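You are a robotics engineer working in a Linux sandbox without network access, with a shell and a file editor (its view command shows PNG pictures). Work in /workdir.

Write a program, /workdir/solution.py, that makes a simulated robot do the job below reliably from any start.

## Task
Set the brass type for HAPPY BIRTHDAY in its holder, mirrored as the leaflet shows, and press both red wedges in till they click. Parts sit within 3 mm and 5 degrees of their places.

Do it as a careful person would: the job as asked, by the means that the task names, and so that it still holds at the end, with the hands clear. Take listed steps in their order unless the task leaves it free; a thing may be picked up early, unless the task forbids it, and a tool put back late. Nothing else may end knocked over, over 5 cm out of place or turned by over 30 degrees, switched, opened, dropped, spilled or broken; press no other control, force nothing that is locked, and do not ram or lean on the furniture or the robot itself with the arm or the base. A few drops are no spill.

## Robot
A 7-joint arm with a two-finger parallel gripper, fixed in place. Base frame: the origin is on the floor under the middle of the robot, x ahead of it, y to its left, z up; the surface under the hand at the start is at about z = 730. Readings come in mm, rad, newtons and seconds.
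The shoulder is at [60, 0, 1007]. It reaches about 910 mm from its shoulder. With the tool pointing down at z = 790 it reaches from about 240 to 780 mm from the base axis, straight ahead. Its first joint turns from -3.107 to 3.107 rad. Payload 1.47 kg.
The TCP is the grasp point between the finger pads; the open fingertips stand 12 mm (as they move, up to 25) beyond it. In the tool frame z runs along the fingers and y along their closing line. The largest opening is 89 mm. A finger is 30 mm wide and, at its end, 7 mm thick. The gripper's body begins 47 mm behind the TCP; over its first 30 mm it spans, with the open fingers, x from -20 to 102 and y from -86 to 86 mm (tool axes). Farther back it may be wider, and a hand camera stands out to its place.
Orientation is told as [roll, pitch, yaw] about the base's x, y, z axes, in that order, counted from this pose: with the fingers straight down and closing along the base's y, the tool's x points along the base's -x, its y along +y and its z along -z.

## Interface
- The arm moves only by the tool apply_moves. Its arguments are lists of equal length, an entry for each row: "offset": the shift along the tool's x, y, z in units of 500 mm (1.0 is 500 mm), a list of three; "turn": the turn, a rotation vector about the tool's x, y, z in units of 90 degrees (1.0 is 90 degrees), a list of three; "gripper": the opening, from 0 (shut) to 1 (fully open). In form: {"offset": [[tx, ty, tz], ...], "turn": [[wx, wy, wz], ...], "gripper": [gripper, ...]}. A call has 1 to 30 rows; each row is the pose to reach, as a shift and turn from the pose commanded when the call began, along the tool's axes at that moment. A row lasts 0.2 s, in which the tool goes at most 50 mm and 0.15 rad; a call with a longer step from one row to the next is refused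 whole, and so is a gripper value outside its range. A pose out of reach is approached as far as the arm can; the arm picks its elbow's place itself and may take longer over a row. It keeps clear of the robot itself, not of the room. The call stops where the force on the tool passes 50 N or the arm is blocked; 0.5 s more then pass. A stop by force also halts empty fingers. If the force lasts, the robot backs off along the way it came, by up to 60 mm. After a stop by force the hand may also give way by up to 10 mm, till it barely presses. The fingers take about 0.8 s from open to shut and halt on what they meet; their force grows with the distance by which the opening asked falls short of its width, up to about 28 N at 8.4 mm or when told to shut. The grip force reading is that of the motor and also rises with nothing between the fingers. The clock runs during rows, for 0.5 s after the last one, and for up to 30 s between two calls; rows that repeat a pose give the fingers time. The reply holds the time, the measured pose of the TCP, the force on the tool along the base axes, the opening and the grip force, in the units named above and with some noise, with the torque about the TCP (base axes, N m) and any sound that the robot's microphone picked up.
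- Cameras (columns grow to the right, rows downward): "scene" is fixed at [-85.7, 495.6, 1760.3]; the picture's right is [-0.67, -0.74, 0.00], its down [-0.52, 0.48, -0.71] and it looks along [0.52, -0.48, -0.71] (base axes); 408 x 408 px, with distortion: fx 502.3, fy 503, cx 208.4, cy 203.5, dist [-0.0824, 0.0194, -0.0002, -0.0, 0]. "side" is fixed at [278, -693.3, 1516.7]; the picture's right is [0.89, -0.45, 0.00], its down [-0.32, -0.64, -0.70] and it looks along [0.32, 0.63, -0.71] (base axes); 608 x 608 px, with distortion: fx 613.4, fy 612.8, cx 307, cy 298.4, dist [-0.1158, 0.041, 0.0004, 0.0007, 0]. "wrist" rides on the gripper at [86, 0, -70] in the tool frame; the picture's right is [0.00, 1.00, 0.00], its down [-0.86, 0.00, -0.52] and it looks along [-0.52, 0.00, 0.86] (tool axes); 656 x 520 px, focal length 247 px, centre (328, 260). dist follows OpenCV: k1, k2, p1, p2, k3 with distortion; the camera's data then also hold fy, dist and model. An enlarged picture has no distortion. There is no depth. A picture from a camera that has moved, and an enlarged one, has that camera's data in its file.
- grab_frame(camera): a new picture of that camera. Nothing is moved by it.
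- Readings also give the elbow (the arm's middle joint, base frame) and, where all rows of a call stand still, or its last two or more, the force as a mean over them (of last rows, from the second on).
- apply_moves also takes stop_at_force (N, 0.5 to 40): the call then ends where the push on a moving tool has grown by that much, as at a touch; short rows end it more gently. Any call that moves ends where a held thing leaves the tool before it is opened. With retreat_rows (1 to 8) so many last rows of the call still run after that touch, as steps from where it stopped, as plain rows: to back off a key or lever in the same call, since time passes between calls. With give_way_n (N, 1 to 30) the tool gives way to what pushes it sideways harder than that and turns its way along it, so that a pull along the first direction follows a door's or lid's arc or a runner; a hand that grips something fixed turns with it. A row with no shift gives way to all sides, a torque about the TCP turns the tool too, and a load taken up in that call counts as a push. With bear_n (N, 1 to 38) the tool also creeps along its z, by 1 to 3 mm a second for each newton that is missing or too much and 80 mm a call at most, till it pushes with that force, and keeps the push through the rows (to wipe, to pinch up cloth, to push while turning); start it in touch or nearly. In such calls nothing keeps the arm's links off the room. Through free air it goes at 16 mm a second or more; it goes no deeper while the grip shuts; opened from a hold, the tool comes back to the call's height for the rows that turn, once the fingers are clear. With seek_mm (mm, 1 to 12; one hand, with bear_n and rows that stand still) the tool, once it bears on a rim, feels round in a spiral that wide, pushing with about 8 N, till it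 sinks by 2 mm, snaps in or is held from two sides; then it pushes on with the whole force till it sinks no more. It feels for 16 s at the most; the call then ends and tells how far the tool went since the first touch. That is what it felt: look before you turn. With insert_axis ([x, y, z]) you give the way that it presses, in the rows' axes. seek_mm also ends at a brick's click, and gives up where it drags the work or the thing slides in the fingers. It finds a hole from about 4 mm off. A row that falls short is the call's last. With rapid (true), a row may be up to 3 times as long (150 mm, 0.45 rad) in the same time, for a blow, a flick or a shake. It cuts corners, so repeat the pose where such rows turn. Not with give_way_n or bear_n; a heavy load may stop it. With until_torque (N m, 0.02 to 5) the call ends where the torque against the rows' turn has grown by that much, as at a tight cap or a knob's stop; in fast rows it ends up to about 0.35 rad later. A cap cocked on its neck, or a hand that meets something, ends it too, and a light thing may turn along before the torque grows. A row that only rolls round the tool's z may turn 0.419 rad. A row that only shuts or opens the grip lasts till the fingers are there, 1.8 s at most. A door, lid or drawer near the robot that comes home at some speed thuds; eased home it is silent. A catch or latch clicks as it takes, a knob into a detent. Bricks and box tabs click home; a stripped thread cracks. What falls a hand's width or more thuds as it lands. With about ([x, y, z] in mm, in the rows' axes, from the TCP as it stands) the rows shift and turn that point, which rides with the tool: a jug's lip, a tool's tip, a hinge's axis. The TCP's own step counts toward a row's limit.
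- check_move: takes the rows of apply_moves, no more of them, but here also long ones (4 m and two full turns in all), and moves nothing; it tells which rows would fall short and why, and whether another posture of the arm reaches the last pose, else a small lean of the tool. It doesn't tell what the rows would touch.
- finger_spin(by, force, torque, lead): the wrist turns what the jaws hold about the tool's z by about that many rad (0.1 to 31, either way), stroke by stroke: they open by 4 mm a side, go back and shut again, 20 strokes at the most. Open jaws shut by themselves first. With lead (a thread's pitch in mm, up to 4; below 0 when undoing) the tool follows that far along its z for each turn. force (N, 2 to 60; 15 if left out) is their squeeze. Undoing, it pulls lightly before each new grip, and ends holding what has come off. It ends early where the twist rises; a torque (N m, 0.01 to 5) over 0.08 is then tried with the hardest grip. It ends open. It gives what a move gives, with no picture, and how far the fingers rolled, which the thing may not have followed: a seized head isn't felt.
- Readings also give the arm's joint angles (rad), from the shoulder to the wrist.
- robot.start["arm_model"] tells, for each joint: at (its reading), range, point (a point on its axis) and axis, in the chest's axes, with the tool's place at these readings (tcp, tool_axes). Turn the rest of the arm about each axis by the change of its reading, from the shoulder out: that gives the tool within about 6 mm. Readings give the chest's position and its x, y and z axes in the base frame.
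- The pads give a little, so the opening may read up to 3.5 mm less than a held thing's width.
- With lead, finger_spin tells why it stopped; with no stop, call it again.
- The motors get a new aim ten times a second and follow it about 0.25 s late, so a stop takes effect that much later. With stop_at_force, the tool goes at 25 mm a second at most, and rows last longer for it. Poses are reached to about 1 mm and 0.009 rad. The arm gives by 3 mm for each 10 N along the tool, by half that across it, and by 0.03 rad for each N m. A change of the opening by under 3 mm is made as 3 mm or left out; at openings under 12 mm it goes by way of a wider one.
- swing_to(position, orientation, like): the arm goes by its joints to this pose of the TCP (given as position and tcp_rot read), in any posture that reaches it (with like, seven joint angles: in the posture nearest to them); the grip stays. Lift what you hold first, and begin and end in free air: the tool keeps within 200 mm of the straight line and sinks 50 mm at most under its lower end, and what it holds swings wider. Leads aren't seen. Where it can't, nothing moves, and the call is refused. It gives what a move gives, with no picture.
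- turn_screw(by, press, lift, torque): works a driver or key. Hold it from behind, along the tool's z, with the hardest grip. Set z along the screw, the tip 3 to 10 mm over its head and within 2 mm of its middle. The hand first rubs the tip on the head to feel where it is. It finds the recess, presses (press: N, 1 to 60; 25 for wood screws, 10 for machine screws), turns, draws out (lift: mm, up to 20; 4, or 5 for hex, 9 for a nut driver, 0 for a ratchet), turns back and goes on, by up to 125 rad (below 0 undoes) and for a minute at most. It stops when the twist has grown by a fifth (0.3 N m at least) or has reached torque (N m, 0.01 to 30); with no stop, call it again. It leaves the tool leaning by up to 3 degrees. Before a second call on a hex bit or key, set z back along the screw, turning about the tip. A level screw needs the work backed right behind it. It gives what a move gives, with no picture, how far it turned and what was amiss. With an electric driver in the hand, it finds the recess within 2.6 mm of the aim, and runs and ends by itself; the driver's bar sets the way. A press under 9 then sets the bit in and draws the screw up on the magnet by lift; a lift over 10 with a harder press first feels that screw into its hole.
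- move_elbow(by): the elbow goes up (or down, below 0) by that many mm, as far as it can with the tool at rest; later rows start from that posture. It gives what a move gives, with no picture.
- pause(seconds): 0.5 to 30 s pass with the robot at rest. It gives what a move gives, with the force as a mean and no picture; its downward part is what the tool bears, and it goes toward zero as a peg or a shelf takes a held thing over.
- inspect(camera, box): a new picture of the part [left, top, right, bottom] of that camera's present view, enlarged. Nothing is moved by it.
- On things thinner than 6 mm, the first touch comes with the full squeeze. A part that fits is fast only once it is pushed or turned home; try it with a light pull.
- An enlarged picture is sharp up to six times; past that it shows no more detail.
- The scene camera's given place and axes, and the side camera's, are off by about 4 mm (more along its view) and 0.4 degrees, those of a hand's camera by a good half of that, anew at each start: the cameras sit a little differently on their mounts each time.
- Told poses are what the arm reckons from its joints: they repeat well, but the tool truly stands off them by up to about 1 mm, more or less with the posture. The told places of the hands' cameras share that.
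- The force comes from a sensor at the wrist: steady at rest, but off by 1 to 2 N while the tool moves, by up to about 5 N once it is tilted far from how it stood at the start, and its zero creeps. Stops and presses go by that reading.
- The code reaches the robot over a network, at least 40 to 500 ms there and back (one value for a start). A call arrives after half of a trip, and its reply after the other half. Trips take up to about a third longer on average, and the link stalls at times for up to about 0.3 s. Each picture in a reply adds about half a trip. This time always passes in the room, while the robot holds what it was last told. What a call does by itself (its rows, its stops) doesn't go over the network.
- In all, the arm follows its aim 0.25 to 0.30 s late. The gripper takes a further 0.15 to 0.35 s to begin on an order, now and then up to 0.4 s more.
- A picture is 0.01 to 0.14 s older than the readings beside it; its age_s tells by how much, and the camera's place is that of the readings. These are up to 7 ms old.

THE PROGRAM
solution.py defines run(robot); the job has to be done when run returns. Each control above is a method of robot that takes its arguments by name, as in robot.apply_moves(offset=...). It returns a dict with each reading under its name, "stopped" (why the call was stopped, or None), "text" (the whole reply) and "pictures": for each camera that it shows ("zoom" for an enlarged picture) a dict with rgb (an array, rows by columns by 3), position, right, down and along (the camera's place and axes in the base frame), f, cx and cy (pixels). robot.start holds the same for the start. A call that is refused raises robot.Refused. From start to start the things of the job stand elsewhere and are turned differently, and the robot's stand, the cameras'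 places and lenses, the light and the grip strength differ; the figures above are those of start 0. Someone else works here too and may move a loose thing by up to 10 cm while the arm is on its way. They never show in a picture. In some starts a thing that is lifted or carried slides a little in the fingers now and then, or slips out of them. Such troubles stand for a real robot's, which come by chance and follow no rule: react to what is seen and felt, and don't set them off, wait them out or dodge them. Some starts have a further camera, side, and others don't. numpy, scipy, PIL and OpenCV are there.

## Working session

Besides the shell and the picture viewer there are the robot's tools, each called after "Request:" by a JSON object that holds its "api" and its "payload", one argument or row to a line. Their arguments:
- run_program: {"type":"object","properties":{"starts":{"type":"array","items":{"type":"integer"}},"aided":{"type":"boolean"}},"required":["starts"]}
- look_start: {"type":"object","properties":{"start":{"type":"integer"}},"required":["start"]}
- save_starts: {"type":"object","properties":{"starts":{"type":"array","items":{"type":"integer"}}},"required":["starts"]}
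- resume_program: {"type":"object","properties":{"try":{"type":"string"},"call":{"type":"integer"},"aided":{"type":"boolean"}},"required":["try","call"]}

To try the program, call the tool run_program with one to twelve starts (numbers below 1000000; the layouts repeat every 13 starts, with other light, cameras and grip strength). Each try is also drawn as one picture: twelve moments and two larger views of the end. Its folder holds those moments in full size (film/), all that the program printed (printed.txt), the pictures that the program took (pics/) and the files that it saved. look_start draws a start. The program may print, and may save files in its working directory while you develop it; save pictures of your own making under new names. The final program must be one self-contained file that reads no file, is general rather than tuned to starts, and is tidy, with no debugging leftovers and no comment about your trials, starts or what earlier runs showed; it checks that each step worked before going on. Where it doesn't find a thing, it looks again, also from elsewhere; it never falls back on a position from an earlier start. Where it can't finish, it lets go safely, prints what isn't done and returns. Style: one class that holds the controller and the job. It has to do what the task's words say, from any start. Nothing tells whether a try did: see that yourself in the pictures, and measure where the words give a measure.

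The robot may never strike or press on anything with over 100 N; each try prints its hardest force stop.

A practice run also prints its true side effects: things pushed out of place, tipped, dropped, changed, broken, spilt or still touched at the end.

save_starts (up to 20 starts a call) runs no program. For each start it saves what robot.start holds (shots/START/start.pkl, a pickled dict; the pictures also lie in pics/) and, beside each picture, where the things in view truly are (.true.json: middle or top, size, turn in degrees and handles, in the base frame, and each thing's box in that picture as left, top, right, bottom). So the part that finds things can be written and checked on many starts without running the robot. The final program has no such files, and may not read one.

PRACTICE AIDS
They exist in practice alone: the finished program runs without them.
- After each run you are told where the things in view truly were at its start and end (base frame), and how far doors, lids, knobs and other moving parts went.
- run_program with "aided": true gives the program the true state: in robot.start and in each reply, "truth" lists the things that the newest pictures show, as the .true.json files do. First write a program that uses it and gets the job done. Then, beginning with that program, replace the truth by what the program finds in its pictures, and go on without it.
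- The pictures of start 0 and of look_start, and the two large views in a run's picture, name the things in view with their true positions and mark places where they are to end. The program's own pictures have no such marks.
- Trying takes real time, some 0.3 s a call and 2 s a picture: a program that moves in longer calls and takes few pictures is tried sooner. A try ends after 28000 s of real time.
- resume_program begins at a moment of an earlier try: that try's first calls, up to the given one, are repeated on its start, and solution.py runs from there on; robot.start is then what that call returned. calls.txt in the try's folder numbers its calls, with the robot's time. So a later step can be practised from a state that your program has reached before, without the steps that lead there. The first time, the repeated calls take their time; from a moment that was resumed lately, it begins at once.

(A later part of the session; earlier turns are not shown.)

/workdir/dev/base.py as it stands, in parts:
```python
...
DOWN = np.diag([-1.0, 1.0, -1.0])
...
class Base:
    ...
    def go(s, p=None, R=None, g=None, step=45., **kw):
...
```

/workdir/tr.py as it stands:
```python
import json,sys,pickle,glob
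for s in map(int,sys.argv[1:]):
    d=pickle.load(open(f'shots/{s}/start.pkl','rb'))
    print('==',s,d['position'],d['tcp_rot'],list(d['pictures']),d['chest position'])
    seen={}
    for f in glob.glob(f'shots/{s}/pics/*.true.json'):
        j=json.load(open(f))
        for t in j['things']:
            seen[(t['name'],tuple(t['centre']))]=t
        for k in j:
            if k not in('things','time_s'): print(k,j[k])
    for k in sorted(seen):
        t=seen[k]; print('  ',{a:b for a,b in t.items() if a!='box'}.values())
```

Request:
{"api": "run_program", "payload": {
  "starts": [0],
  "aided": true
}}

```text
start 0: the program ran to its end; ended at 6 s after 9 calls; force stops 0; side effects: none; picture: runs/003_start0/film.png
truly, at the start (base frame, mm): star type middle [511.0, -305.0, 751.0], turned 174.0 degrees; letter h type middle [672.0, 153.0, 751.0], turned 13.0 degrees; letter a type middle [522.0, -403.0, 751.0], turned 10.0 degrees; letter p type middle [764.0, -278.0, 739.0], turned 179.0 degrees; letter p type middle [574.0, 122.0, 751.0], turned -154.0 degrees; letter y type middle [528.0, 181.0, 751.0], turned -58.0 degrees; star type middle [609.0, -431.0, 751.0], turned 118.0 degrees; letter b type middle [735.0, 70.0, 751.0], turned -28.0 degrees; letter i type middle [733.0, -321.0, 751.0], turned 138.0 degrees; letter r type middle [580.0, -343.0, 751.0], turned -27.0 degrees; letter t type middle [599.0, 63.0, 751.0], turned 137.0 degrees; letter h type middle [507.0, 94.0, 751.0], turned -127.0 degrees; letter d type middle [759.0, 168.0, 746.0], turned 131.0 degrees; letter a type middle [690.0, -284.0, 751.0], turned 80.0 degrees; letter y type middle [643.0, -251.0, 751.0], turned -55.0 degrees; locking wedge middle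 [610.0, 12.0, 746.0], turned -93.0 degrees
truly, at the end (base frame, mm): star type middle [511.0, -305.0, 751.0], turned 174.0 degrees; letter h type middle [672.0, 153.0, 751.0], turned 13.0 degrees; letter a type middle [522.0, -403.0, 751.0], turned 10.0 degrees; letter p type middle [764.0, -278.0, 739.0], turned 179.0 degrees; letter p type middle [574.0, 122.0, 751.0], turned -154.0 degrees; letter y type middle [528.0, 181.0, 751.0], turned -58.0 degrees; star type middle [609.0, -431.0, 751.0], turned 118.0 degrees; letter b type middle [735.0, 70.0, 751.0], turned -28.0 degrees; letter i type middle [733.0, -321.0, 751.0], turned 138.0 degrees; letter r type middle [580.0, -343.0, 751.0], turned -27.0 degrees; letter t type middle [599.0, 63.0, 751.0], turned 137.0 degrees; letter h type middle [507.0, 94.0, 751.0], turned -127.0 degrees; letter d type middle [759.0, 168.0, 746.0], turned 131.0 degrees; letter a type middle [690.0, -284.0, 751.0], turned 80.0 degrees; letter y type middle [643.0, -251.0, 751.0], turned -55.0 degrees; locking wedge middle [610.0, 12.0, 746.0], turned -93.0 degrees
.0], 'size': [20.0, 25.0, 23.0], 'yaw': -55.0, 'tilt': 0, 'foot_top_z': [739.0, 762.0]}, {'name': 'locking wedge', 'centre': [610.0, 12.0, 746.0], 'size': [14.0, 25.0, 20.0], 'yaw': -93.0, 'tilt': 90, 'foot_top_z': [739.0, 753.0]}]
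1.89 times; it has an f, cx and cy of its own dict_keys(['stopped', 'text', '1.89 times; it has an f, cx and cy of its own', 'truth', 'pictures'])
{'position': array([ 278. , -693.3, 1516.7]), 'right': array([ 0.8934, -0.4492,  0.    ]), 'down': array([-0.3203, -0.637 , -0.7012]), 'along': array([ 0.315 ,  0.6265, -0.7129]), 'f': 1161.5, 'cx': -16.3, 'cy': 410.1, 'age_s': 0.04, 'rgb': (608, 608, 3)}
time: 2.5
position: [520.7, -110.5, 1000.7]
tcp_rot: [-0.002, 0.002, 0.0]
wrist_force: [-0.3, 0.1, 0.1]
ft_torque: [-0.02, -0.05, 0.0]
width: 88.9
grasp_force: 0.1
joint angles: [-0.588, -0.005, 0.353, 1.95, 0.0, 1.199, 2.906]
elbow: [110.1, -10.9, 1300.2]
joints allow a turn about the tool's z of: [0.0, -5.934]
chest position: [-0.0, 0.1, 1007.1]
chest axes: [[1.0, 0.0, 0.0], [0.0, 1.0, 0.0], [0.0, 0.0, 1.0]] []
taken
time: 4.4
position: [639.4, -110.8, 950.2]
tcp_rot: [0.004, -0.434, -0.002]
wrist_force: [-0.5, -0.2, -0.6]
ft_torque: [0.02, -0.1, 0.01]
width: 88.9
grasp_force: 0.1
joint angles: [-0.55, 0.171, 0.353, 2.056, 0.066, 0.501, 2.878]
elbow: [153.9, -36.2, 1287.2]
joints allow a turn about the tool's z of: [0.175, -6.283]
chest position: [-0.0, 0.1, 1007.1]
chest axes: [[1.0, 0.0, 0.0], [0.0, 1.0, 0.0], [0.0, 0.0, 1.0]]
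{'position': array([ 532.7, -111.7,  978.1]), 'right': array([6.0e-04, 1.0e+00, 4.3e-03]), 'down': array([ 0.5581, -0.0039,  0.8298]), 'along': array([ 0.8298,  0.0019, -0.5581]), 'f': 855.5, 'cx': 633.1, 'cy': 728.0, 'age_s': 0.038, 'rgb': (520, 656, 3)}
{'position': array([ 532.7, -111.7,  978.1]), 'right': array([7.0e-04, 1.0e+00, 4.3e-03]), 'down': array([ 0.558 , -0.0039,  0.8298]), 'along': array([ 0.8298,  0.0018, -0.558 ]), 'f': 855.5, 'cx': 22.9, 'cy': 728.0, 'age_s': 0.035, 'rgb': (520, 656, 3)}
{'position': array([ 532.6, -111.7,  978.1]), 'right': array([7.0e-04, 1.0e+00, 4.2e-03]), 'down': array([ 0.5581, -0.0039,  0.8298]), 'along': array([ 0.8298,  0.0018, -0.5581]), 'f': 855.5, 'cx': 633.1, 'cy': 277.3, 'age_s': 0.028, 'rgb': (520, 656, 3)}
{'position': array([ 532.7, -111.7,  978.1]), 'right': array([7.0e-04, 1.0e+00, 4.3e-03]), 'down': array([ 0.5581, -0.0039,  0.8298]), 'along': array([ 0.8298,  0.0018, -0.5581]), 'f': 855.5, 'cx': 22.9, 'cy': 277.3, 'age_s': 0.035, 'rgb': (520, 656, 3)}
```

```bash
cd /workdir; ls -R runs/003_start0; cat runs/003_start0/calls.txt
```

```text
runs/003_start0:
calls.txt
film
film.png
pics
printed.txt
solution.py

runs/003_start0/film:
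00_0s.png
01_0s.png
02_0s.png
03_5s.png
04_5s.png
05_5s.png
06_5s.png
07_5s.png
08_5s.png
09_6s.png
10_6s.png
11_6s.png

runs/003_start0/pics:
000_scene.json
000_scene.png
000_side.json
000_side.png
000_wrist.json
000_wrist.png
001_zoom.json
001_zoom.png
003_wrist.json
003_wrist.png
005_wrist.json
005_wrist.png
006_zoom.json
006_zoom.png
007_zoom.json
007_zoom.png
008_zoom.json
008_zoom.png
010_zoom.json
010_zoom.png
1 0.1 s inspect
2 2.5 s apply_moves
3 2.6 s grab_frame
4 4.4 s apply_moves
5 4.5 s grab_frame
6 4.8 s inspect
7 5.0 s inspect
8 5.2 s inspect
9 5.5 s inspect
```

View /workdir/runs/003_start0/film.png

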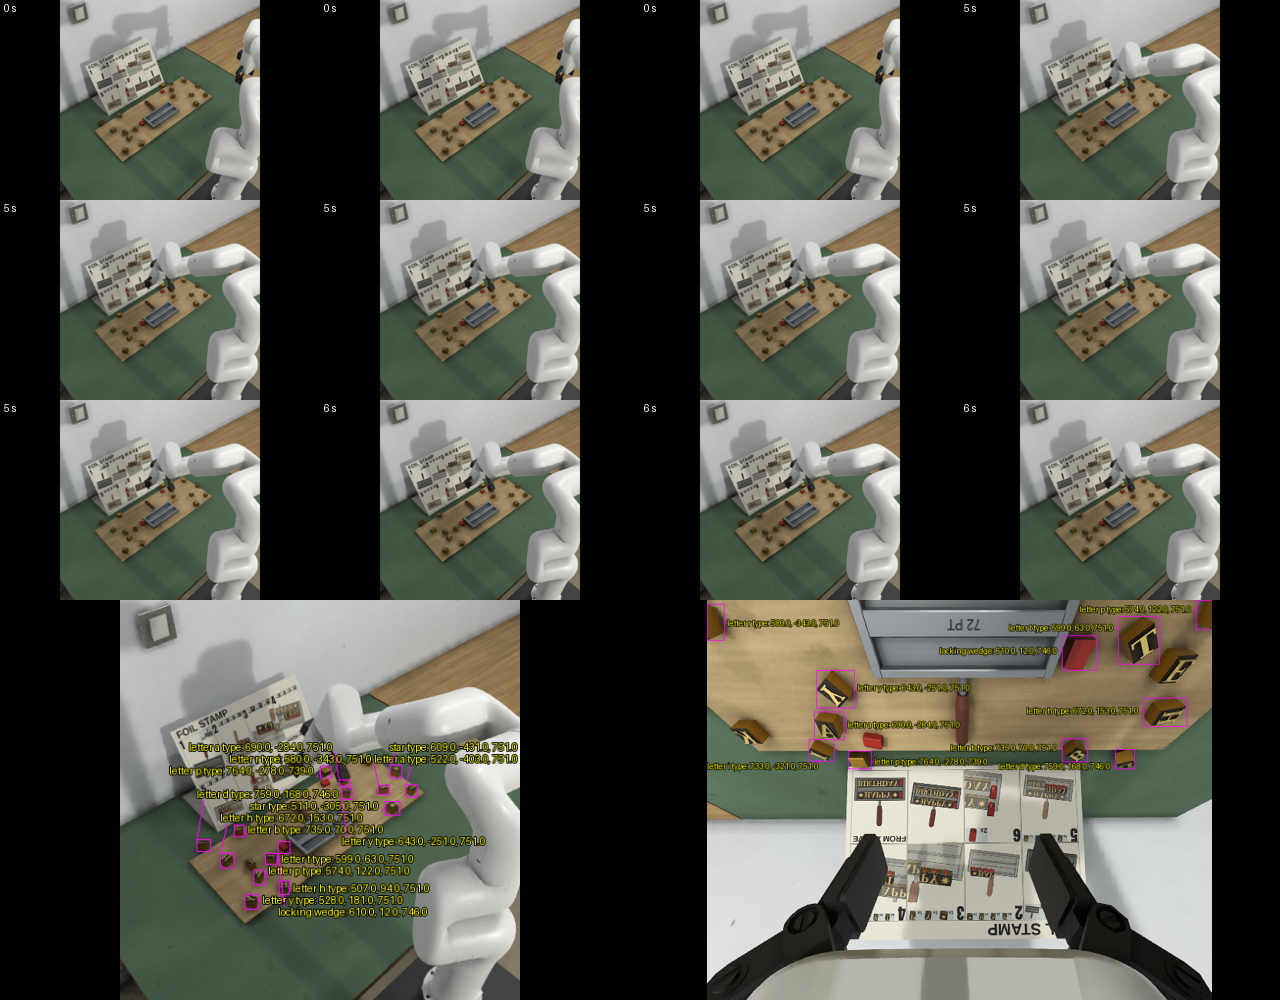

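View /workdir/runs/003_start0/pics/001_zoom.png

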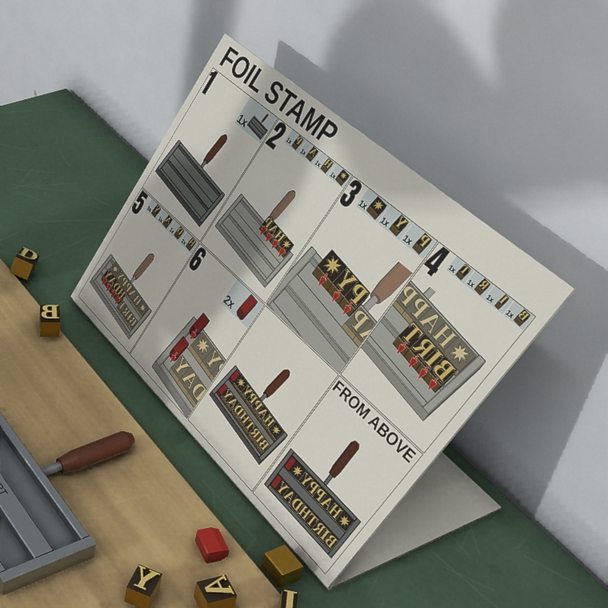

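View /workdir/runs/003_start0/pics/003_wrist.png

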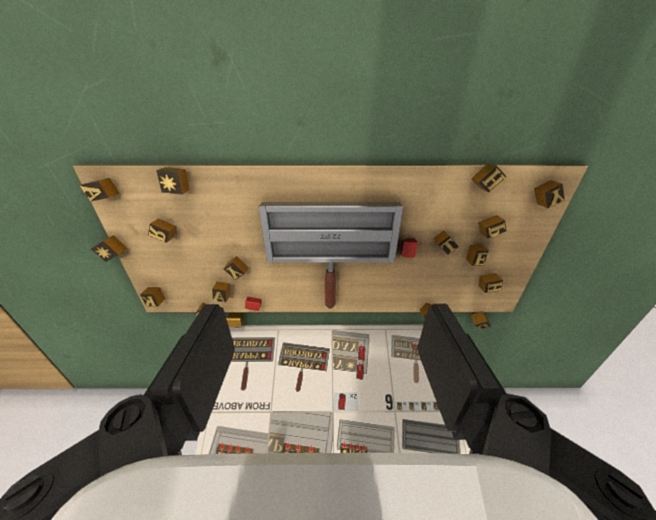

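View /workdir/runs/003_start0/pics/008_zoom.png

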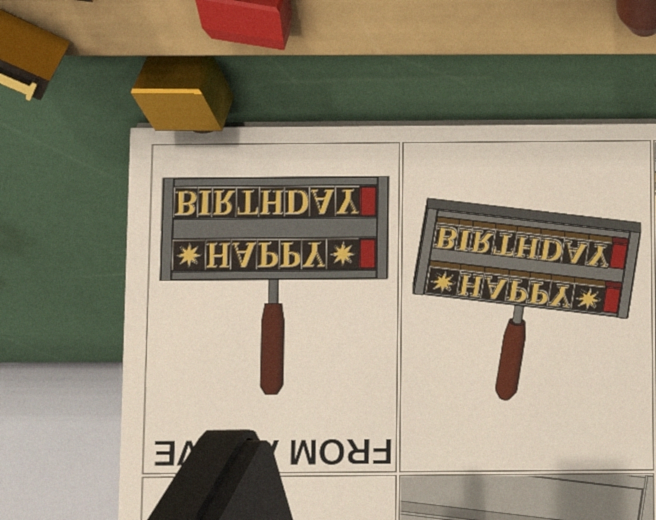

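```bash
cd /workdir; cat > dev/e1.py <<'E'
def proj(c, P):
    d = np.array(P, float) - c['position']
    return np.array([c['cx'] + c['f'] * d @ c['right'] / (d @ c['along']), c['cy'] + c['f'] * d @ c['down'] / (d @ c['along'])])
def run(robot):
    b = Base(robot)
    R = Rot.from_euler('y', -45, degrees=True).as_matrix() @ DOWN
    o = b.go([700, -110, 1050], R); print(o['text'])
    o = robot.grab_frame(camera='wrist'); c = o['pictures']['wrist']
    for y in (-270, -170, -70, 30):
      for P in ([815, y, 790], [880, y, 900]):
        u = proj(c, P)
        robot.inspect(camera='wrist', box=[int(u[0] - 68), int(u[1] - 60), int(u[0] + 68), int(u[1] + 60)])
E
cat dev/base.py dev/e1.py > solution.py
```

```text
(no output)
```

Request:
{"api": "run_program", "payload": {
  "starts": [0]
}}

```text
start 0: the program ran to its end; ended at 6 s after 10 calls; force stops 0; side effects: none; picture: runs/004_start0/film.png
truly, at the start (base frame, mm): star type middle [511.0, -305.0, 751.0], turned 174.0 degrees; letter h type middle [672.0, 153.0, 751.0], turned 13.0 degrees; letter a type middle [522.0, -403.0, 751.0], turned 10.0 degrees; letter p type middle [764.0, -278.0, 739.0], turned 179.0 degrees; letter p type middle [574.0, 122.0, 751.0], turned -154.0 degrees; letter y type middle [528.0, 181.0, 751.0], turned -58.0 degrees; star type middle [609.0, -431.0, 751.0], turned 118.0 degrees; letter b type middle [735.0, 70.0, 751.0], turned -28.0 degrees; letter i type middle [733.0, -321.0, 751.0], turned 138.0 degrees; letter r type middle [580.0, -343.0, 751.0], turned -27.0 degrees; letter t type middle [599.0, 63.0, 751.0], turned 137.0 degrees; letter h type middle [507.0, 94.0, 751.0], turned -127.0 degrees; letter d type middle [759.0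, 168.0, 746.0], turned 131.0 degrees; letter a type middle [690.0, -284.0, 751.0], turned 80.0 degrees; letter y type middle [643.0, -251.0, 751.0], turned -55.0 degrees; locking wedge middle [610.0, 12.0, 746.0], turned -93.0 degrees
truly, at the end (base frame, mm): star type middle [511.0, -305.0, 751.0], turned 174.0 degrees; letter h type middle [672.0, 153.0, 751.0], turned 13.0 degrees; letter a type middle [522.0, -403.0, 751.0], turned 10.0 degrees; letter p type middle [764.0, -278.0, 739.0], turned 179.0 degrees; letter p type middle [574.0, 122.0, 751.0], turned -154.0 degrees; letter y type middle [528.0, 181.0, 751.0], turned -58.0 degrees; star type middle [609.0, -431.0, 751.0], turned 118.0 degrees; letter b type middle [735.0, 70.0, 751.0], turned -28.0 degrees; letter i type middle [733.0, -321.0, 751.0], turned 138.0 degrees; letter r type middle [580.0, -343.0, 751.0], turned -27.0 degrees; letter t type middle [599.0, 63.0, 751.0], turned 137.0 degrees; letter h type middle [507.0, 94.0, 751.0], turned -127.0 degrees; letter d type middle [759.0, 168.0, 746.0], turned 131.0 degrees; letter a type middle [690.0, -284.0, 751.0], turned 80.0 degrees; letter y type middle [643.0, -251.0, 751.0], turned -55.0 degrees; locking wedge middle [610.0, 12.0, 746.0], turned -93.0 degrees
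time: 3.6
position: [699.2, -111.7, 1050.2]
tcp_rot: [0.002, -0.787, -0.002]
wrist_force: [-0.5, 0.1, -0.1]
ft_torque: [-0.01, -0.05, 0.0]
width: 88.9
grasp_force: 0.2
joint angles: [-0.494, 0.143, 0.333, 1.988, 0.335, 0.257, 2.669]
elbow: [147.9, -28.0, 1290.0]
joints allow a turn about the tool's z of: [0.349, -6.283]
chest position: [-0.0, 0.1, 1007.1]
chest axes: [[1.0, 0.0, 0.0], [0.0, 1.0, 0.0], [0.0, 0.0, 1.0]]
```

```bash
cd /workdir; ls runs/004_start0/pics; cat > dev/vis.py <<'E'
import numpy as np, cv2, json, glob
def load(f):
    c=json.load(open(f.replace('.png','.json')))
    for k in ('position','right','down','along'): c[k]=np.array(c[k],float)
    c['rgb']=cv2.imread(f)[:,:,::-1].copy(); return c
def proj(c,P):
    d=np.asarray(P,float)-c['position']; z=d@c['along']
    x=d@c['right']/z; y=d@c['down']/z
    if 'dist' in c:
        k1,k2,p1,p2,k3=c['dist']; r=x*x+y*y; g=1+k1*r+k2*r*r+k3*r**3
        x,y=x*g+2*p1*x*y+p2*(r+2*x*x), y*g+p1*(r+2*y*y)+2*p2*x*y
    return np.stack([c['cx']+c['f']*x,c['cy']+c.get('fy',c['f'])*y],-1)
def ray(c,u):
    return c['along']+c['right']*(u[0]-c['cx'])/c['f']+c['down']*(u[1]-c['cy'])/c['f']
def hit(c,u,z):
    r=ray(c,u); return c['position']+r*(z-c['position'][2])/r[2]
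def tile(ims,n):
    h=max(i.shape[0] for i in ims); w=max(i.shape[1] for i in ims)
    o=np.zeros((h*((len(ims)+n-1)//n),w*n,3),np.uint8)
    for k,i in enumerate(ims):
        if i.ndim==2: i=np.dstack([i]*3)
        o[k//n*h:k//n*h+i.shape[0],k%n*w:k%n*w+i.shape[1]]=i
    return o
def wr(f,im): cv2.imwrite(f,np.ascontiguousarray(im[:,:,::-1]) if im.ndim==3 else im)
E
cd dev; python3 -c "
from vis import *
fs=sorted(glob.glob('../runs/004_start0/pics/*zoom.png'))
ims=[load(f)['rgb'][::-1,::-1] for f in fs]
wr('/tmp/a.png',tile([ims[7],ims[5],ims[3],ims[1]],2))
wr('/tmp/b.png',tile([ims[6],ims[4],ims[2],ims[0]],2))
"
```

```text
000_scene.json
000_scene.png
000_side.json
000_side.png
000_wrist.json
000_wrist.png
002_wrist.json
002_wrist.png
003_zoom.json
003_zoom.png
004_zoom.json
004_zoom.png
005_zoom.json
005_zoom.png
006_zoom.json
006_zoom.png
007_zoom.json
007_zoom.png
008_zoom.json
008_zoom.png
010_zoom.json
010_zoom.png
011_zoom.json
011_zoom.png
```

View /tmp/a.png

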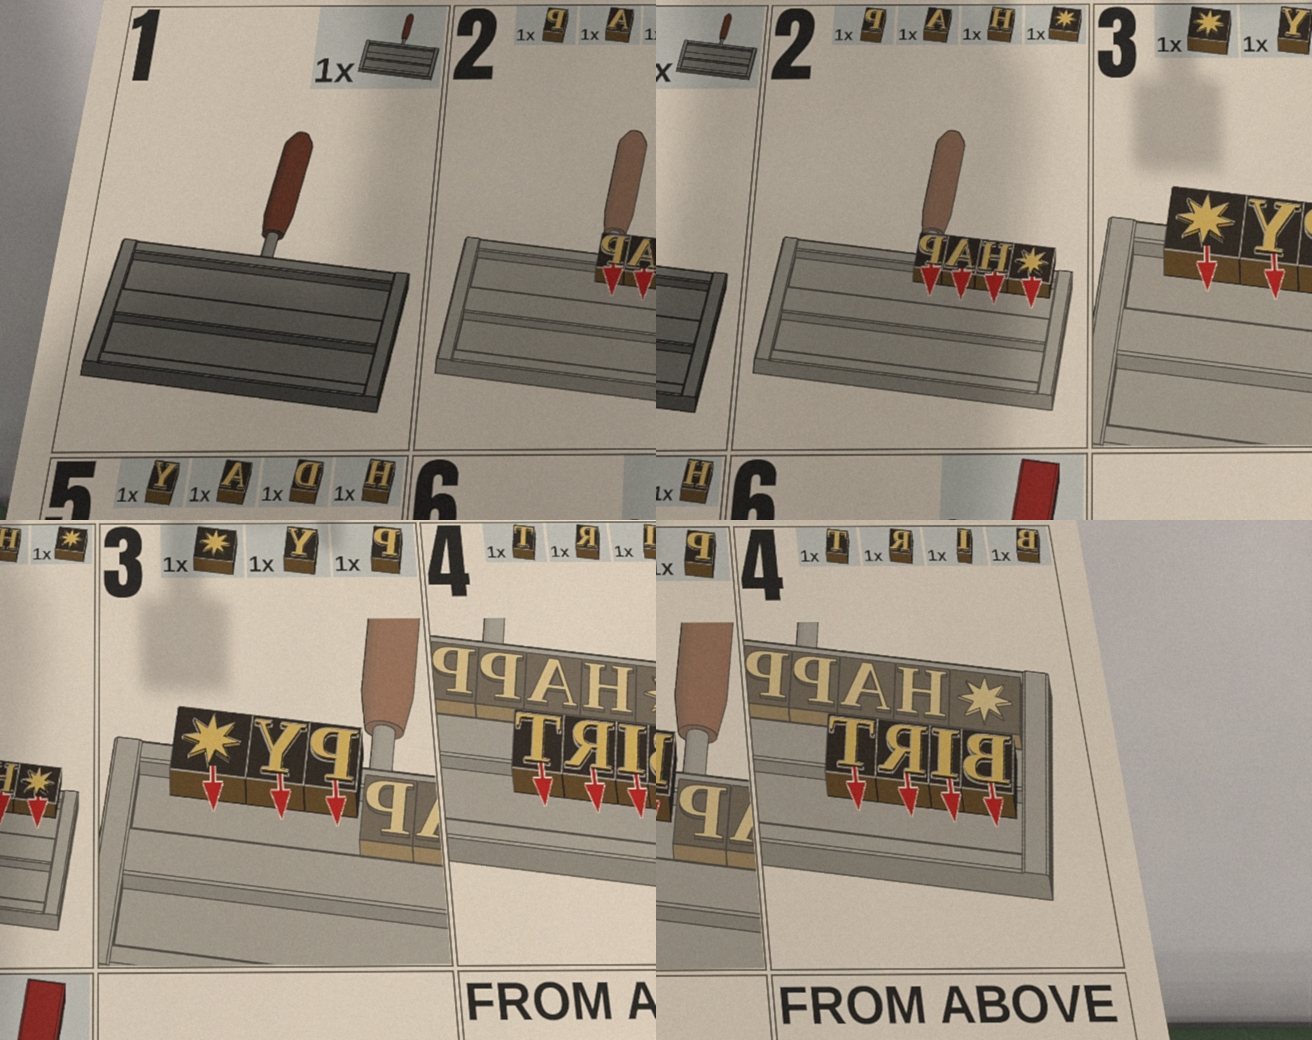

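View /tmp/b.png

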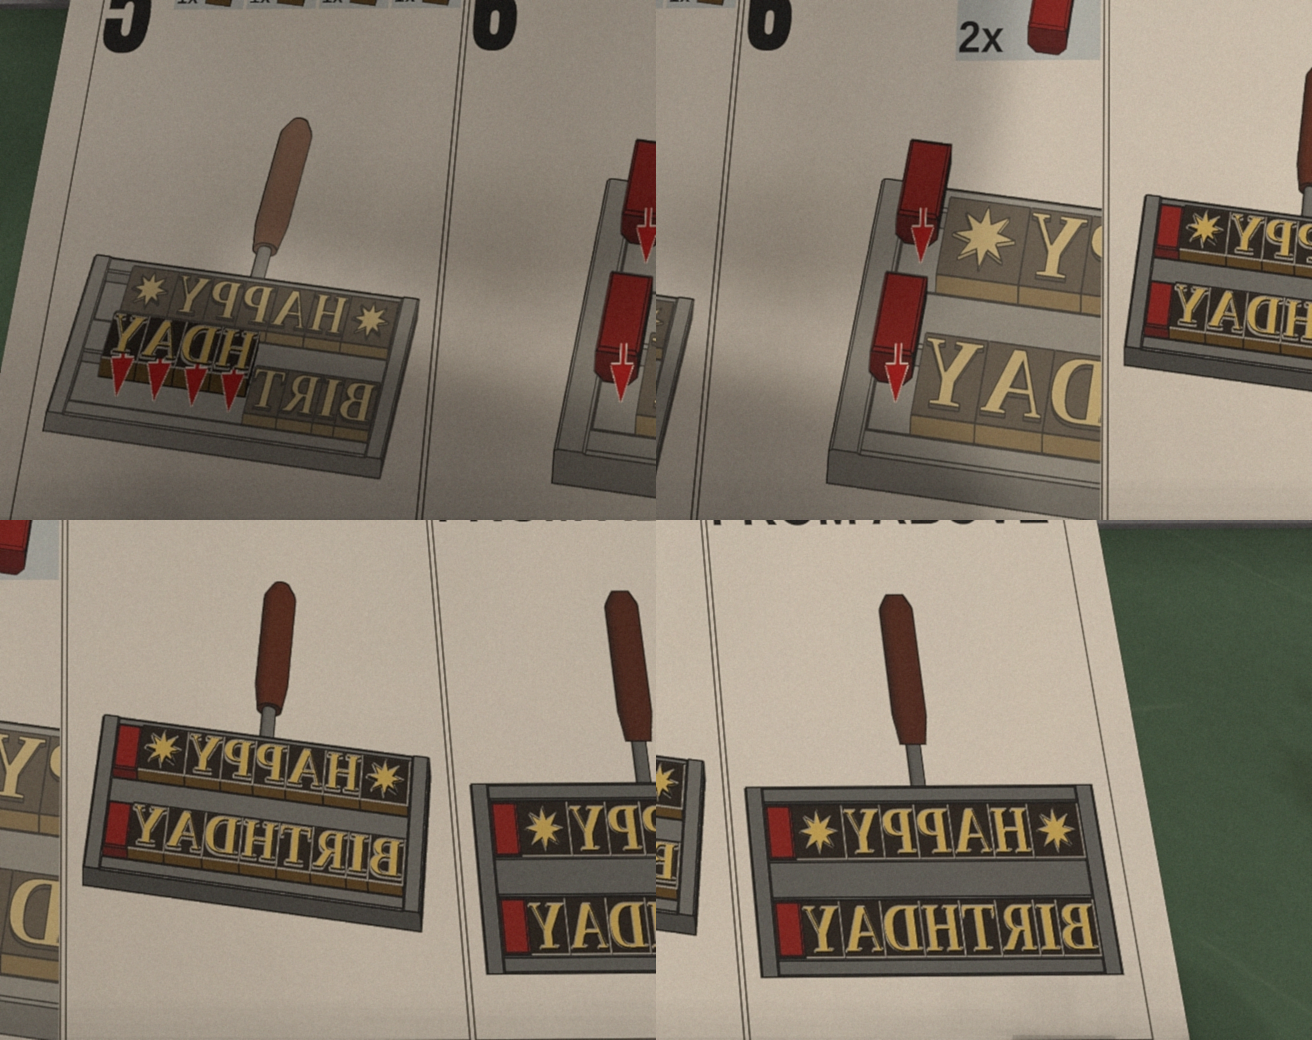

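```bash
cd /workdir; cat >> dev/base.py <<'E'
def proj(c, P):
    d = np.array(P, float) - c['position']
    return np.array([c['cx'] + c['f'] * d @ c['right'] / (d @ c['along']), c['cy'] + c['f'] * d @ c['down'] / (d @ c['along'])])
def ori(yaw, tilt=0):
    # tilt>0: camera side up
    return Rot.from_euler('z', yaw, degrees=True).as_matrix() @ Rot.from_euler('y', tilt, degrees=True).as_matrix() @ DOWN
def zoom(robot, c, P, mm):
    u = proj(c, P); h = mm / 2 * c['f'] / ((np.array(P) - c['position']) @ c['along'])
    box = [int(max(0, u[0] - h * 1.26)), int(max(0, u[1] - h)), int(min(656, u[0] + h * 1.26)), int(min(520, u[1] + h))]
    return robot.inspect(camera='wrist', box=box)['pictures']['zoom']
E
cat > dev/e1.py <<'E'
def run(robot):
    b = Base(robot)
    b.go([520, -110, 950], ori(-60))
    for yaw, p in ((-90, [600, -160, 840]), (-180, [560, -110, 840]), (-270, [600, -50, 840])):
        o = b.go(p, ori(yaw)); print(o['position'], o['joint angles'])
        c = robot.grab_frame(camera='wrist')['pictures']['wrist']
        for P in ([600, -110, 750],):
            zoom(robot, c, P, 170)
        zoom(robot, c, [600, -190, 750], 90)
        zoom(robot, c, [600, -10, 750], 90)
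    o = b.go([680, -240, 820], ori(-270))
    c = robot.grab_frame(camera='wrist')['pictures']['wrist']
    zoom(robot, c, [735, -240, 745], 50)
    zoom(robot, c, [643, -251, 751], 50)
    zoom(robot, c, [690, -284, 751], 50)
    zoom(robot, c, [764, -278, 739], 50)
    o = b.go(g=0.0); o = robot.pause(seconds=1); print(o['text'])
    robot.grab_frame(camera='wrist')
E
cat dev/base.py dev/e1.py > solution.py
```

```text
(no output)
```

Request:
{"api": "run_program", "payload": {
  "starts": [0]
}}

```text
start 0: the program ran to its end; ended at 17 s after 25 calls; force stops 0; side effects: none; picture: runs/005_start0/film.png
truly, at the start (base frame, mm): star type middle [511.0, -305.0, 751.0], turned 174.0 degrees; letter h type middle [672.0, 153.0, 751.0], turned 13.0 degrees; letter a type middle [522.0, -403.0, 751.0], turned 10.0 degrees; letter p type middle [764.0, -278.0, 739.0], turned 179.0 degrees; letter p type middle [574.0, 122.0, 751.0], turned -154.0 degrees; letter y type middle [528.0, 181.0, 751.0], turned -58.0 degrees; star type middle [609.0, -431.0, 751.0], turned 118.0 degrees; letter b type middle [735.0, 70.0, 751.0], turned -28.0 degrees; letter i type middle [733.0, -321.0, 751.0], turned 138.0 degrees; letter r type middle [580.0, -343.0, 751.0], turned -27.0 degrees; letter t type middle [599.0, 63.0, 751.0], turned 137.0 degrees; letter h type middle [507.0, 94.0, 751.0], turned -127.0 degrees; letter d type middle [759.0, 168.0, 746.0], turned 131.0 degrees; letter a type middle [690.0, -284.0, 751.0], turned 80.0 degrees; letter y type middle [643.0, -251.0, 751.0], turned -55.0 degrees; locking wedge middle [610.0, 12.0, 746.0], turned -93.0 degrees
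truly, at the end (base frame, mm): star type middle [511.0, -305.0, 751.0], turned 174.0 degrees; letter h type middle [672.0, 153.0, 751.0], turned 13.0 degrees; letter a type middle [522.0, -403.0, 751.0], turned 10.0 degrees; letter p type middle [764.0, -278.0, 739.0], turned 179.0 degrees; letter p type middle [574.0, 122.0, 751.0], turned -154.0 degrees; letter y type middle [528.0, 181.0, 751.0], turned -58.0 degrees; star type middle [609.0, -431.0, 751.0], turned 118.0 degrees; letter b type middle [735.0, 70.0, 751.0], turned -28.0 degrees; letter i type middle [733.0, -321.0, 751.0], turned 138.0 degrees; letter r type middle [580.0, -343.0, 751.0], turned -27.0 degrees; letter t type middle [599.0, 63.0, 751.0], turned 137.0 degrees; letter h type middle [507.0, 94.0, 751.0], turned -127.0 degrees; letter d type middle [759.0, 168.0, 746.0], turned 131.0 degrees; letter a type middle [690.0, -284.0, 751.0], turned 80.0 degrees; letter y type middle [643.0, -251.0, 751.0], turned -55.0 degrees; locking wedge middle [610.0, 12.0, 746.0], turned -93.0 degrees
[520.6, -110.0, 950.6] [-2.375, -1.726, 0.955, 1.922, 1.504, 2.203, 3.058]
[519.4, -110.6, 949.3] [-2.445, -1.82, 0.871, 1.927, 1.585, 2.307, 3.061]
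[519.5, -110.4, 949.6] [-2.445, -1.819, 0.871, 1.927, 1.585, 2.307, 3.061]
time: 16.7
position: [356.1, 15.3, 930.1]
tcp_rot: [-0.002, 0.002, -1.056]
wrist_force: [-0.5, 0.5, -0.1]
mean force: [-0.52, 0.27, -0.11]
ft_torque: [-0.07, -0.07, 0.0]
width: 0.0
grasp_force: 22.2
joint angles: [-1.778, -1.948, 0.86, 2.501, 1.206, 2.29, 3.061]
elbow: [158.2, 270.9, 931.0]
chest position: [-0.0, 0.1, 1007.1]
chest axes: [[1.0, 0.0, 0.0], [0.0, 1.0, 0.0], [0.0, 0.0, 1.0]]
```

Request:
{"api": "save_starts", "payload": {
  "starts": [13,15,26,28,41,1002,50000,50001,777777,123456]
}}

```text
shots/13: start.pkl, pics/000_scene.true.json, pics/000_wrist.true.json, pics/000_side.true.json
shots/15: start.pkl, pics/000_scene.true.json, pics/000_wrist.true.json, pics/000_side.true.json
shots/26: start.pkl, pics/000_scene.true.json, pics/000_wrist.true.json, pics/000_side.true.json
shots/28: start.pkl, pics/000_scene.true.json, pics/000_wrist.true.json, pics/000_side.true.json
shots/41: start.pkl, pics/000_scene.true.json, pics/000_wrist.true.json, pics/000_side.true.json
shots/1002: start.pkl, pics/000_scene.true.json, pics/000_wrist.true.json, pics/000_side.true.json
shots/50000: start.pkl, pics/000_scene.true.json, pics/000_wrist.true.json, pics/000_side.true.json
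shots/50001: start.pkl, pics/000_scene.true.json, pics/000_wrist.true.json, pics/000_side.true.json
shots/777777: start.pkl, pics/000_scene.true.json, pics/000_wrist.true.json, pics/000_side.true.json
shots/123456: start.pkl, pics/000_scene.true.json, pics/000_wrist.true.json, pics/000_side.true.json
```

```bash
cd /workdir; python3 tr.py 0 13 26 2 15 28 41 1002 50000 50001 777777 123456 | sed 's/dict_values//' | grep -E "==|letter h|wedge"; sed -i 's/ori(-60)/ori(60)/; s/((-90, \[600, -160, 840\]), (-180, \[560, -110, 840\]), (-270, \[600, -50, 840\]))/((90, [600, -60, 840]), (180, [560, -110, 840]), (270, [600, -160, 840]))/; s/\[680, -240, 820\], ori(-270)/[680, -280, 820], ori(270)/' dev/e1.py; cat dev/base.py dev/e1.py > solution.py
```

```text
== 0 [318.3, -396.2, 1019.8] [0.0, 0.0, 0.002] ['scene', 'wrist', 'side'] [-0.0, 0.1, 1007.1]
   (['letter h type', [507.0, 94.0, 751.0], [21.0, 25.0, 23.0], -127.0, 0, [739.0, 762.0]])
   (['letter h type', [672.0, 153.0, 751.0], [21.0, 25.0, 23.0], 13.0, 0, [739.0, 762.0]])
   (['locking wedge', [610.0, 12.0, 746.0], [14.0, 25.0, 20.0], -93.0, 90, [739.0, 753.0]])
== 13 [462.4, 114.3, 992.5] [-0.002, 0.0, 0.004] ['scene', 'wrist', 'side'] [0.1, -0.1, 1006.9]
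   (['letter h type', [507.0, 94.0, 751.0], [21.0, 25.0, 23.0], -127.0, 0, [739.0, 762.0]])
   (['letter h type', [672.0, 153.0, 751.0], [21.0, 25.0, 23.0], 13.0, 0, [739.0, 762.0]])
   (['locking wedge', [610.0, 12.0, 746.0], [14.0, 25.0, 20.0], -93.0, 90, [739.0, 753.0]])
== 26 [438.8, -180.3, 1000.8] [0.0, 0.0, 0.0] ['scene', 'wrist', 'side'] [-0.0, 0.1, 1007.2]
   (['letter h type', [507.0, 94.0, 751.0], [21.0, 25.0, 23.0], -127.0, 0, [739.0, 762.0]])
   (['letter h type', [672.0, 153.0, 751.0], [21.0, 25.0, 23.0], 13.0, 0, [739.0, 762.0]])
   (['locking wedge', [610.0, 12.0, 746.0], [14.0, 25.0, 20.0], -93.0, 90, [739.0, 753.0]])
== 2 [448.4, -115.9, 1054.1] [0.0, 0.0, 0.002] ['scene', 'wrist', 'side'] [0.0, 0.1, 1007.1]
   (['letter h type', [637.0, 442.0, 751.0], [21.0, 25.0, 23.0], -60.0, 0, [739.0, 762.0]])
   (['letter h type', [788.0, 466.0, 751.0], [21.0, 25.0, 23.0], -36.0, 0, [739.0, 762.0]])
   (['locking wedge', [630.0, -13.0, 746.0], [14.0, 25.0, 20.0], -87.0, 90, [739.0, 753.0]])
== 15 [442.7, -135.7, 1037.3] [0.0, 0.0, 0.002] ['scene', 'wrist', 'side'] [0.1, 0.0, 1007.0]
   (['letter h type', [637.0, 442.0, 751.0], [21.0, 25.0, 23.0], -60.0, 0, [739.0, 762.0]])
   (['letter h type', [788.0, 466.0, 751.0], [21.0, 25.0, 23.0], -36.0, 0, [739.0, 762.0]])
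   (['locking wedge', [630.0, -13.0, 746.0], [14.0, 25.0, 20.0], -87.0, 90, [739.0, 753.0]])
== 28 [428.1, -175.5, 1038.5] [0.0, 0.002, 0.0] ['scene', 'wrist', 'side'] [0.1, -0.1, 1007.0]
   (['letter h type', [637.0, 442.0, 751.0], [21.0, 25.0, 23.0], -60.0, 0, [739.0, 762.0]])
   (['letter h type', [788.0, 466.0, 751.0], [21.0, 25.0, 23.0], -36.0, 0, [739.0, 762.0]])
   (['locking wedge', [630.0, -13.0, 746.0], [14.0, 25.0, 20.0], -87.0, 90, [739.0, 753.0]])
== 41 [456.5, 78.9, 1004.4] [0.002, 0.0, 0.0] ['scene', 'wrist', 'side'] [-0.2, -0.0, 1007.0]
   (['letter h type', [637.0, 442.0, 751.0], [21.0, 25.0, 23.0], -60.0, 0, [739.0, 762.0]])
   (['letter h type', [788.0, 466.0, 751.0], [21.0, 25.0, 23.0], -36.0, 0, [739.0, 762.0]])
   (['locking wedge', [630.0, -13.0, 746.0], [14.0, 25.0, 20.0], -87.0, 90, [739.0, 753.0]])
== 1002 [379.3, -96.2, 1082.9] [0.003, 0.0, 0.004] ['scene', 'wrist', 'side'] [0.1, -0.0, 1007.1]
   (['letter h type', [502.0, 471.0, 751.0], [21.0, 25.0, 23.0], -78.0, 0, [739.0, 762.0]])
   (['letter h type', [560.0, 406.0, 751.0], [21.0, 25.0, 23.0], -115.0, 0, [739.0, 762.0]])
   (['locking wedge', [737.0, 292.0, 746.0], [14.0, 25.0, 20.0], 4.0, 90, [739.0, 753.0]])
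== 50000 [380.7, 27.6, 1079.7] [0.0, 0.002, -0.002] ['scene', 'wrist', 'side'] [-0.2, 0.0, 1007.0]
   (['letter h type', [637.0, 442.0, 751.0], [21.0, 25.0, 23.0], -60.0, 0, [739.0, 762.0]])
   (['letter h type', [788.0, 466.0, 751.0], [21.0, 25.0, 23.0], -36.0, 0, [739.0, 762.0]])
   (['locking wedge', [630.0, -13.0, 746.0], [14.0, 25.0, 20.0], -87.0, 90, [739.0, 753.0]])
== 50001 [469.1, 99.6, 997.0] [-0.002, 0.0, 0.002] ['scene', 'wrist', 'side'] [-0.1, -0.1, 1007.0]
   (['letter h type', [466.0, 76.0, 743.0], [21.0, 25.0, 23.0], 94.0, 90, [730.0, 755.0]])
   (['letter h type', [510.0, 170.0, 751.0], [21.0, 25.0, 23.0], -97.0, 0, [739.0, 762.0]])
   (['locking wedge', [742.0, 277.0, 746.0], [14.0, 25.0, 20.0], -32.0, 90, [739.0, 753.0]])
== 777777 [337.3, 137.2, 1043.4] [-0.002, 0.0, 0.0] ['scene', 'wrist', 'side'] [0.1, 0.1, 1006.9]
   (['letter h type', [507.0, 94.0, 751.0], [21.0, 25.0, 23.0], -127.0, 0, [739.0, 762.0]])
   (['letter h type', [672.0, 153.0, 751.0], [21.0, 25.0, 23.0], 13.0, 0, [739.0, 762.0]])
   (['locking wedge', [610.0, 12.0, 746.0], [14.0, 25.0, 20.0], -93.0, 90, [739.0, 753.0]])
== 123456 [507.5, -17.2, 985.3] [0.0, 0.0, 0.0] ['scene', 'wrist', 'side'] [-0.1, -0.1, 1007.0]
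   (['letter h type', [560.0, 285.0, 751.0], [21.0, 25.0, 23.0], -20.0, 0, [739.0, 762.0]])
   (['letter h type', [592.0, 474.0, 751.0], [21.0, 25.0, 23.0], 35.0, 0, [739.0, 762.0]])
   (['locking wedge', [652.0, 8.0, 746.0], [14.0, 25.0, 20.0], 16.0, 90, [739.0, 753.0]])
```

Request:
{"api": "run_program", "payload": {
  "starts": [0]
}}

```text
start 0: the program ran to its end; ended at 20 s after 25 calls; force stops 0; side effects: none; picture: runs/007_start0/film.png
truly, at the start (base frame, mm): star type middle [511.0, -305.0, 751.0], turned 174.0 degrees; letter h type middle [672.0, 153.0, 751.0], turned 13.0 degrees; letter a type middle [522.0, -403.0, 751.0], turned 10.0 degrees; letter p type middle [764.0, -278.0, 739.0], turned 179.0 degrees; letter p type middle [574.0, 122.0, 751.0], turned -154.0 degrees; letter y type middle [528.0, 181.0, 751.0], turned -58.0 degrees; star type middle [609.0, -431.0, 751.0], turned 118.0 degrees; letter b type middle [735.0, 70.0, 751.0], turned -28.0 degrees; letter i type middle [733.0, -321.0, 751.0], turned 138.0 degrees; letter r type middle [580.0, -343.0, 751.0], turned -27.0 degrees; letter t type middle [599.0, 63.0, 751.0], turned 137.0 degrees; letter h type middle [507.0, 94.0, 751.0], turned -127.0 degrees; letter d type middle [759.0, 168.0, 746.0], turned 131.0 degrees; letter a type middle [690.0, -284.0, 751.0], turned 80.0 degrees; letter y type middle [643.0, -251.0, 751.0], turned -55.0 degrees; locking wedge middle [610.0, 12.0, 746.0], turned -93.0 degrees
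truly, at the end (base frame, mm): star type middle [511.0, -305.0, 751.0], turned 174.0 degrees; letter h type middle [672.0, 153.0, 751.0], turned 13.0 degrees; letter a type middle [522.0, -403.0, 751.0], turned 10.0 degrees; letter p type middle [764.0, -278.0, 739.0], turned 179.0 degrees; letter p type middle [574.0, 122.0, 751.0], turned -154.0 degrees; letter y type middle [528.0, 181.0, 751.0], turned -58.0 degrees; star type middle [609.0, -431.0, 751.0], turned 118.0 degrees; letter b type middle [735.0, 70.0, 751.0], turned -28.0 degrees; letter i type middle [733.0, -321.0, 751.0], turned 138.0 degrees; letter r type middle [580.0, -343.0, 751.0], turned -27.0 degrees; letter t type middle [599.0, 63.0, 751.0], turned 137.0 degrees; letter h type middle [507.0, 94.0, 751.0], turned -127.0 degrees; letter d type middle [759.0, 168.0, 746.0], turned 131.0 degrees; letter a type middle [690.0, -284.0, 751.0], turned 80.0 degrees; letter y type middle [643.0, -251.0, 751.0], turned -55.0 degrees; locking wedge middle [610.0, 12.0, 746.0], turned -93.0 degrees
[599.5, -60.0, 839.6] [-0.478, 0.422, 0.403, 1.906, -0.216, 0.855, 1.611]
[559.7, -110.5, 840.6] [-0.833, 0.372, 0.654, 2.039, -0.307, 0.826, 0.0]
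[600.4, -161.1, 841.1] [-1.026, 0.646, 0.874, 1.785, -0.581, 0.99, -1.492]
time: 19.5
position: [679.7, -280.7, 820.2]
tcp_rot: [0.002, 0.001, -1.569]
wrist_force: [-0.4, -0.1, -0.2]
mean force: [-0.45, -0.18, -0.03]
ft_torque: [0.02, -0.06, 0.0]
width: 0.0
grasp_force: 20.8
joint angles: [-0.81, 1.026, 0.705, 1.093, -0.627, 1.222, -1.724]
elbow: [272.0, -173.0, 1124.9]
chest position: [-0.0, 0.1, 1007.1]
chest axes: [[1.0, 0.0, 0.0], [0.0, 1.0, 0.0], [0.0, 0.0, 1.0]]
```

```bash
cd /workdir/dev; ls ../runs/007_start0/pics/*.png | xargs -n1 basename | tr '\n' ' '; python3 -c "
from vis import *
fs=sorted(glob.glob('../runs/007_start0/pics/*.png'))[3:]
ims=[load(f)['rgb'] for f in fs]
wr('/tmp/a.png',tile(ims[0:6],2))
wr('/tmp/b.png',tile(ims[6:12],2))
wr('/tmp/c.png',tile(ims[12:],2))
"
```

```text
000_scene.png 000_side.png 000_wrist.png 003_wrist.png 004_zoom.png 005_zoom.png 006_zoom.png 009_wrist.png 010_zoom.png 011_zoom.png 012_zoom.png 014_wrist.png 015_zoom.png 016_zoom.png 017_zoom.png 020_wrist.png 021_zoom.png 022_zoom.png 023_zoom.png 024_zoom.png 027_wrist.png 
```

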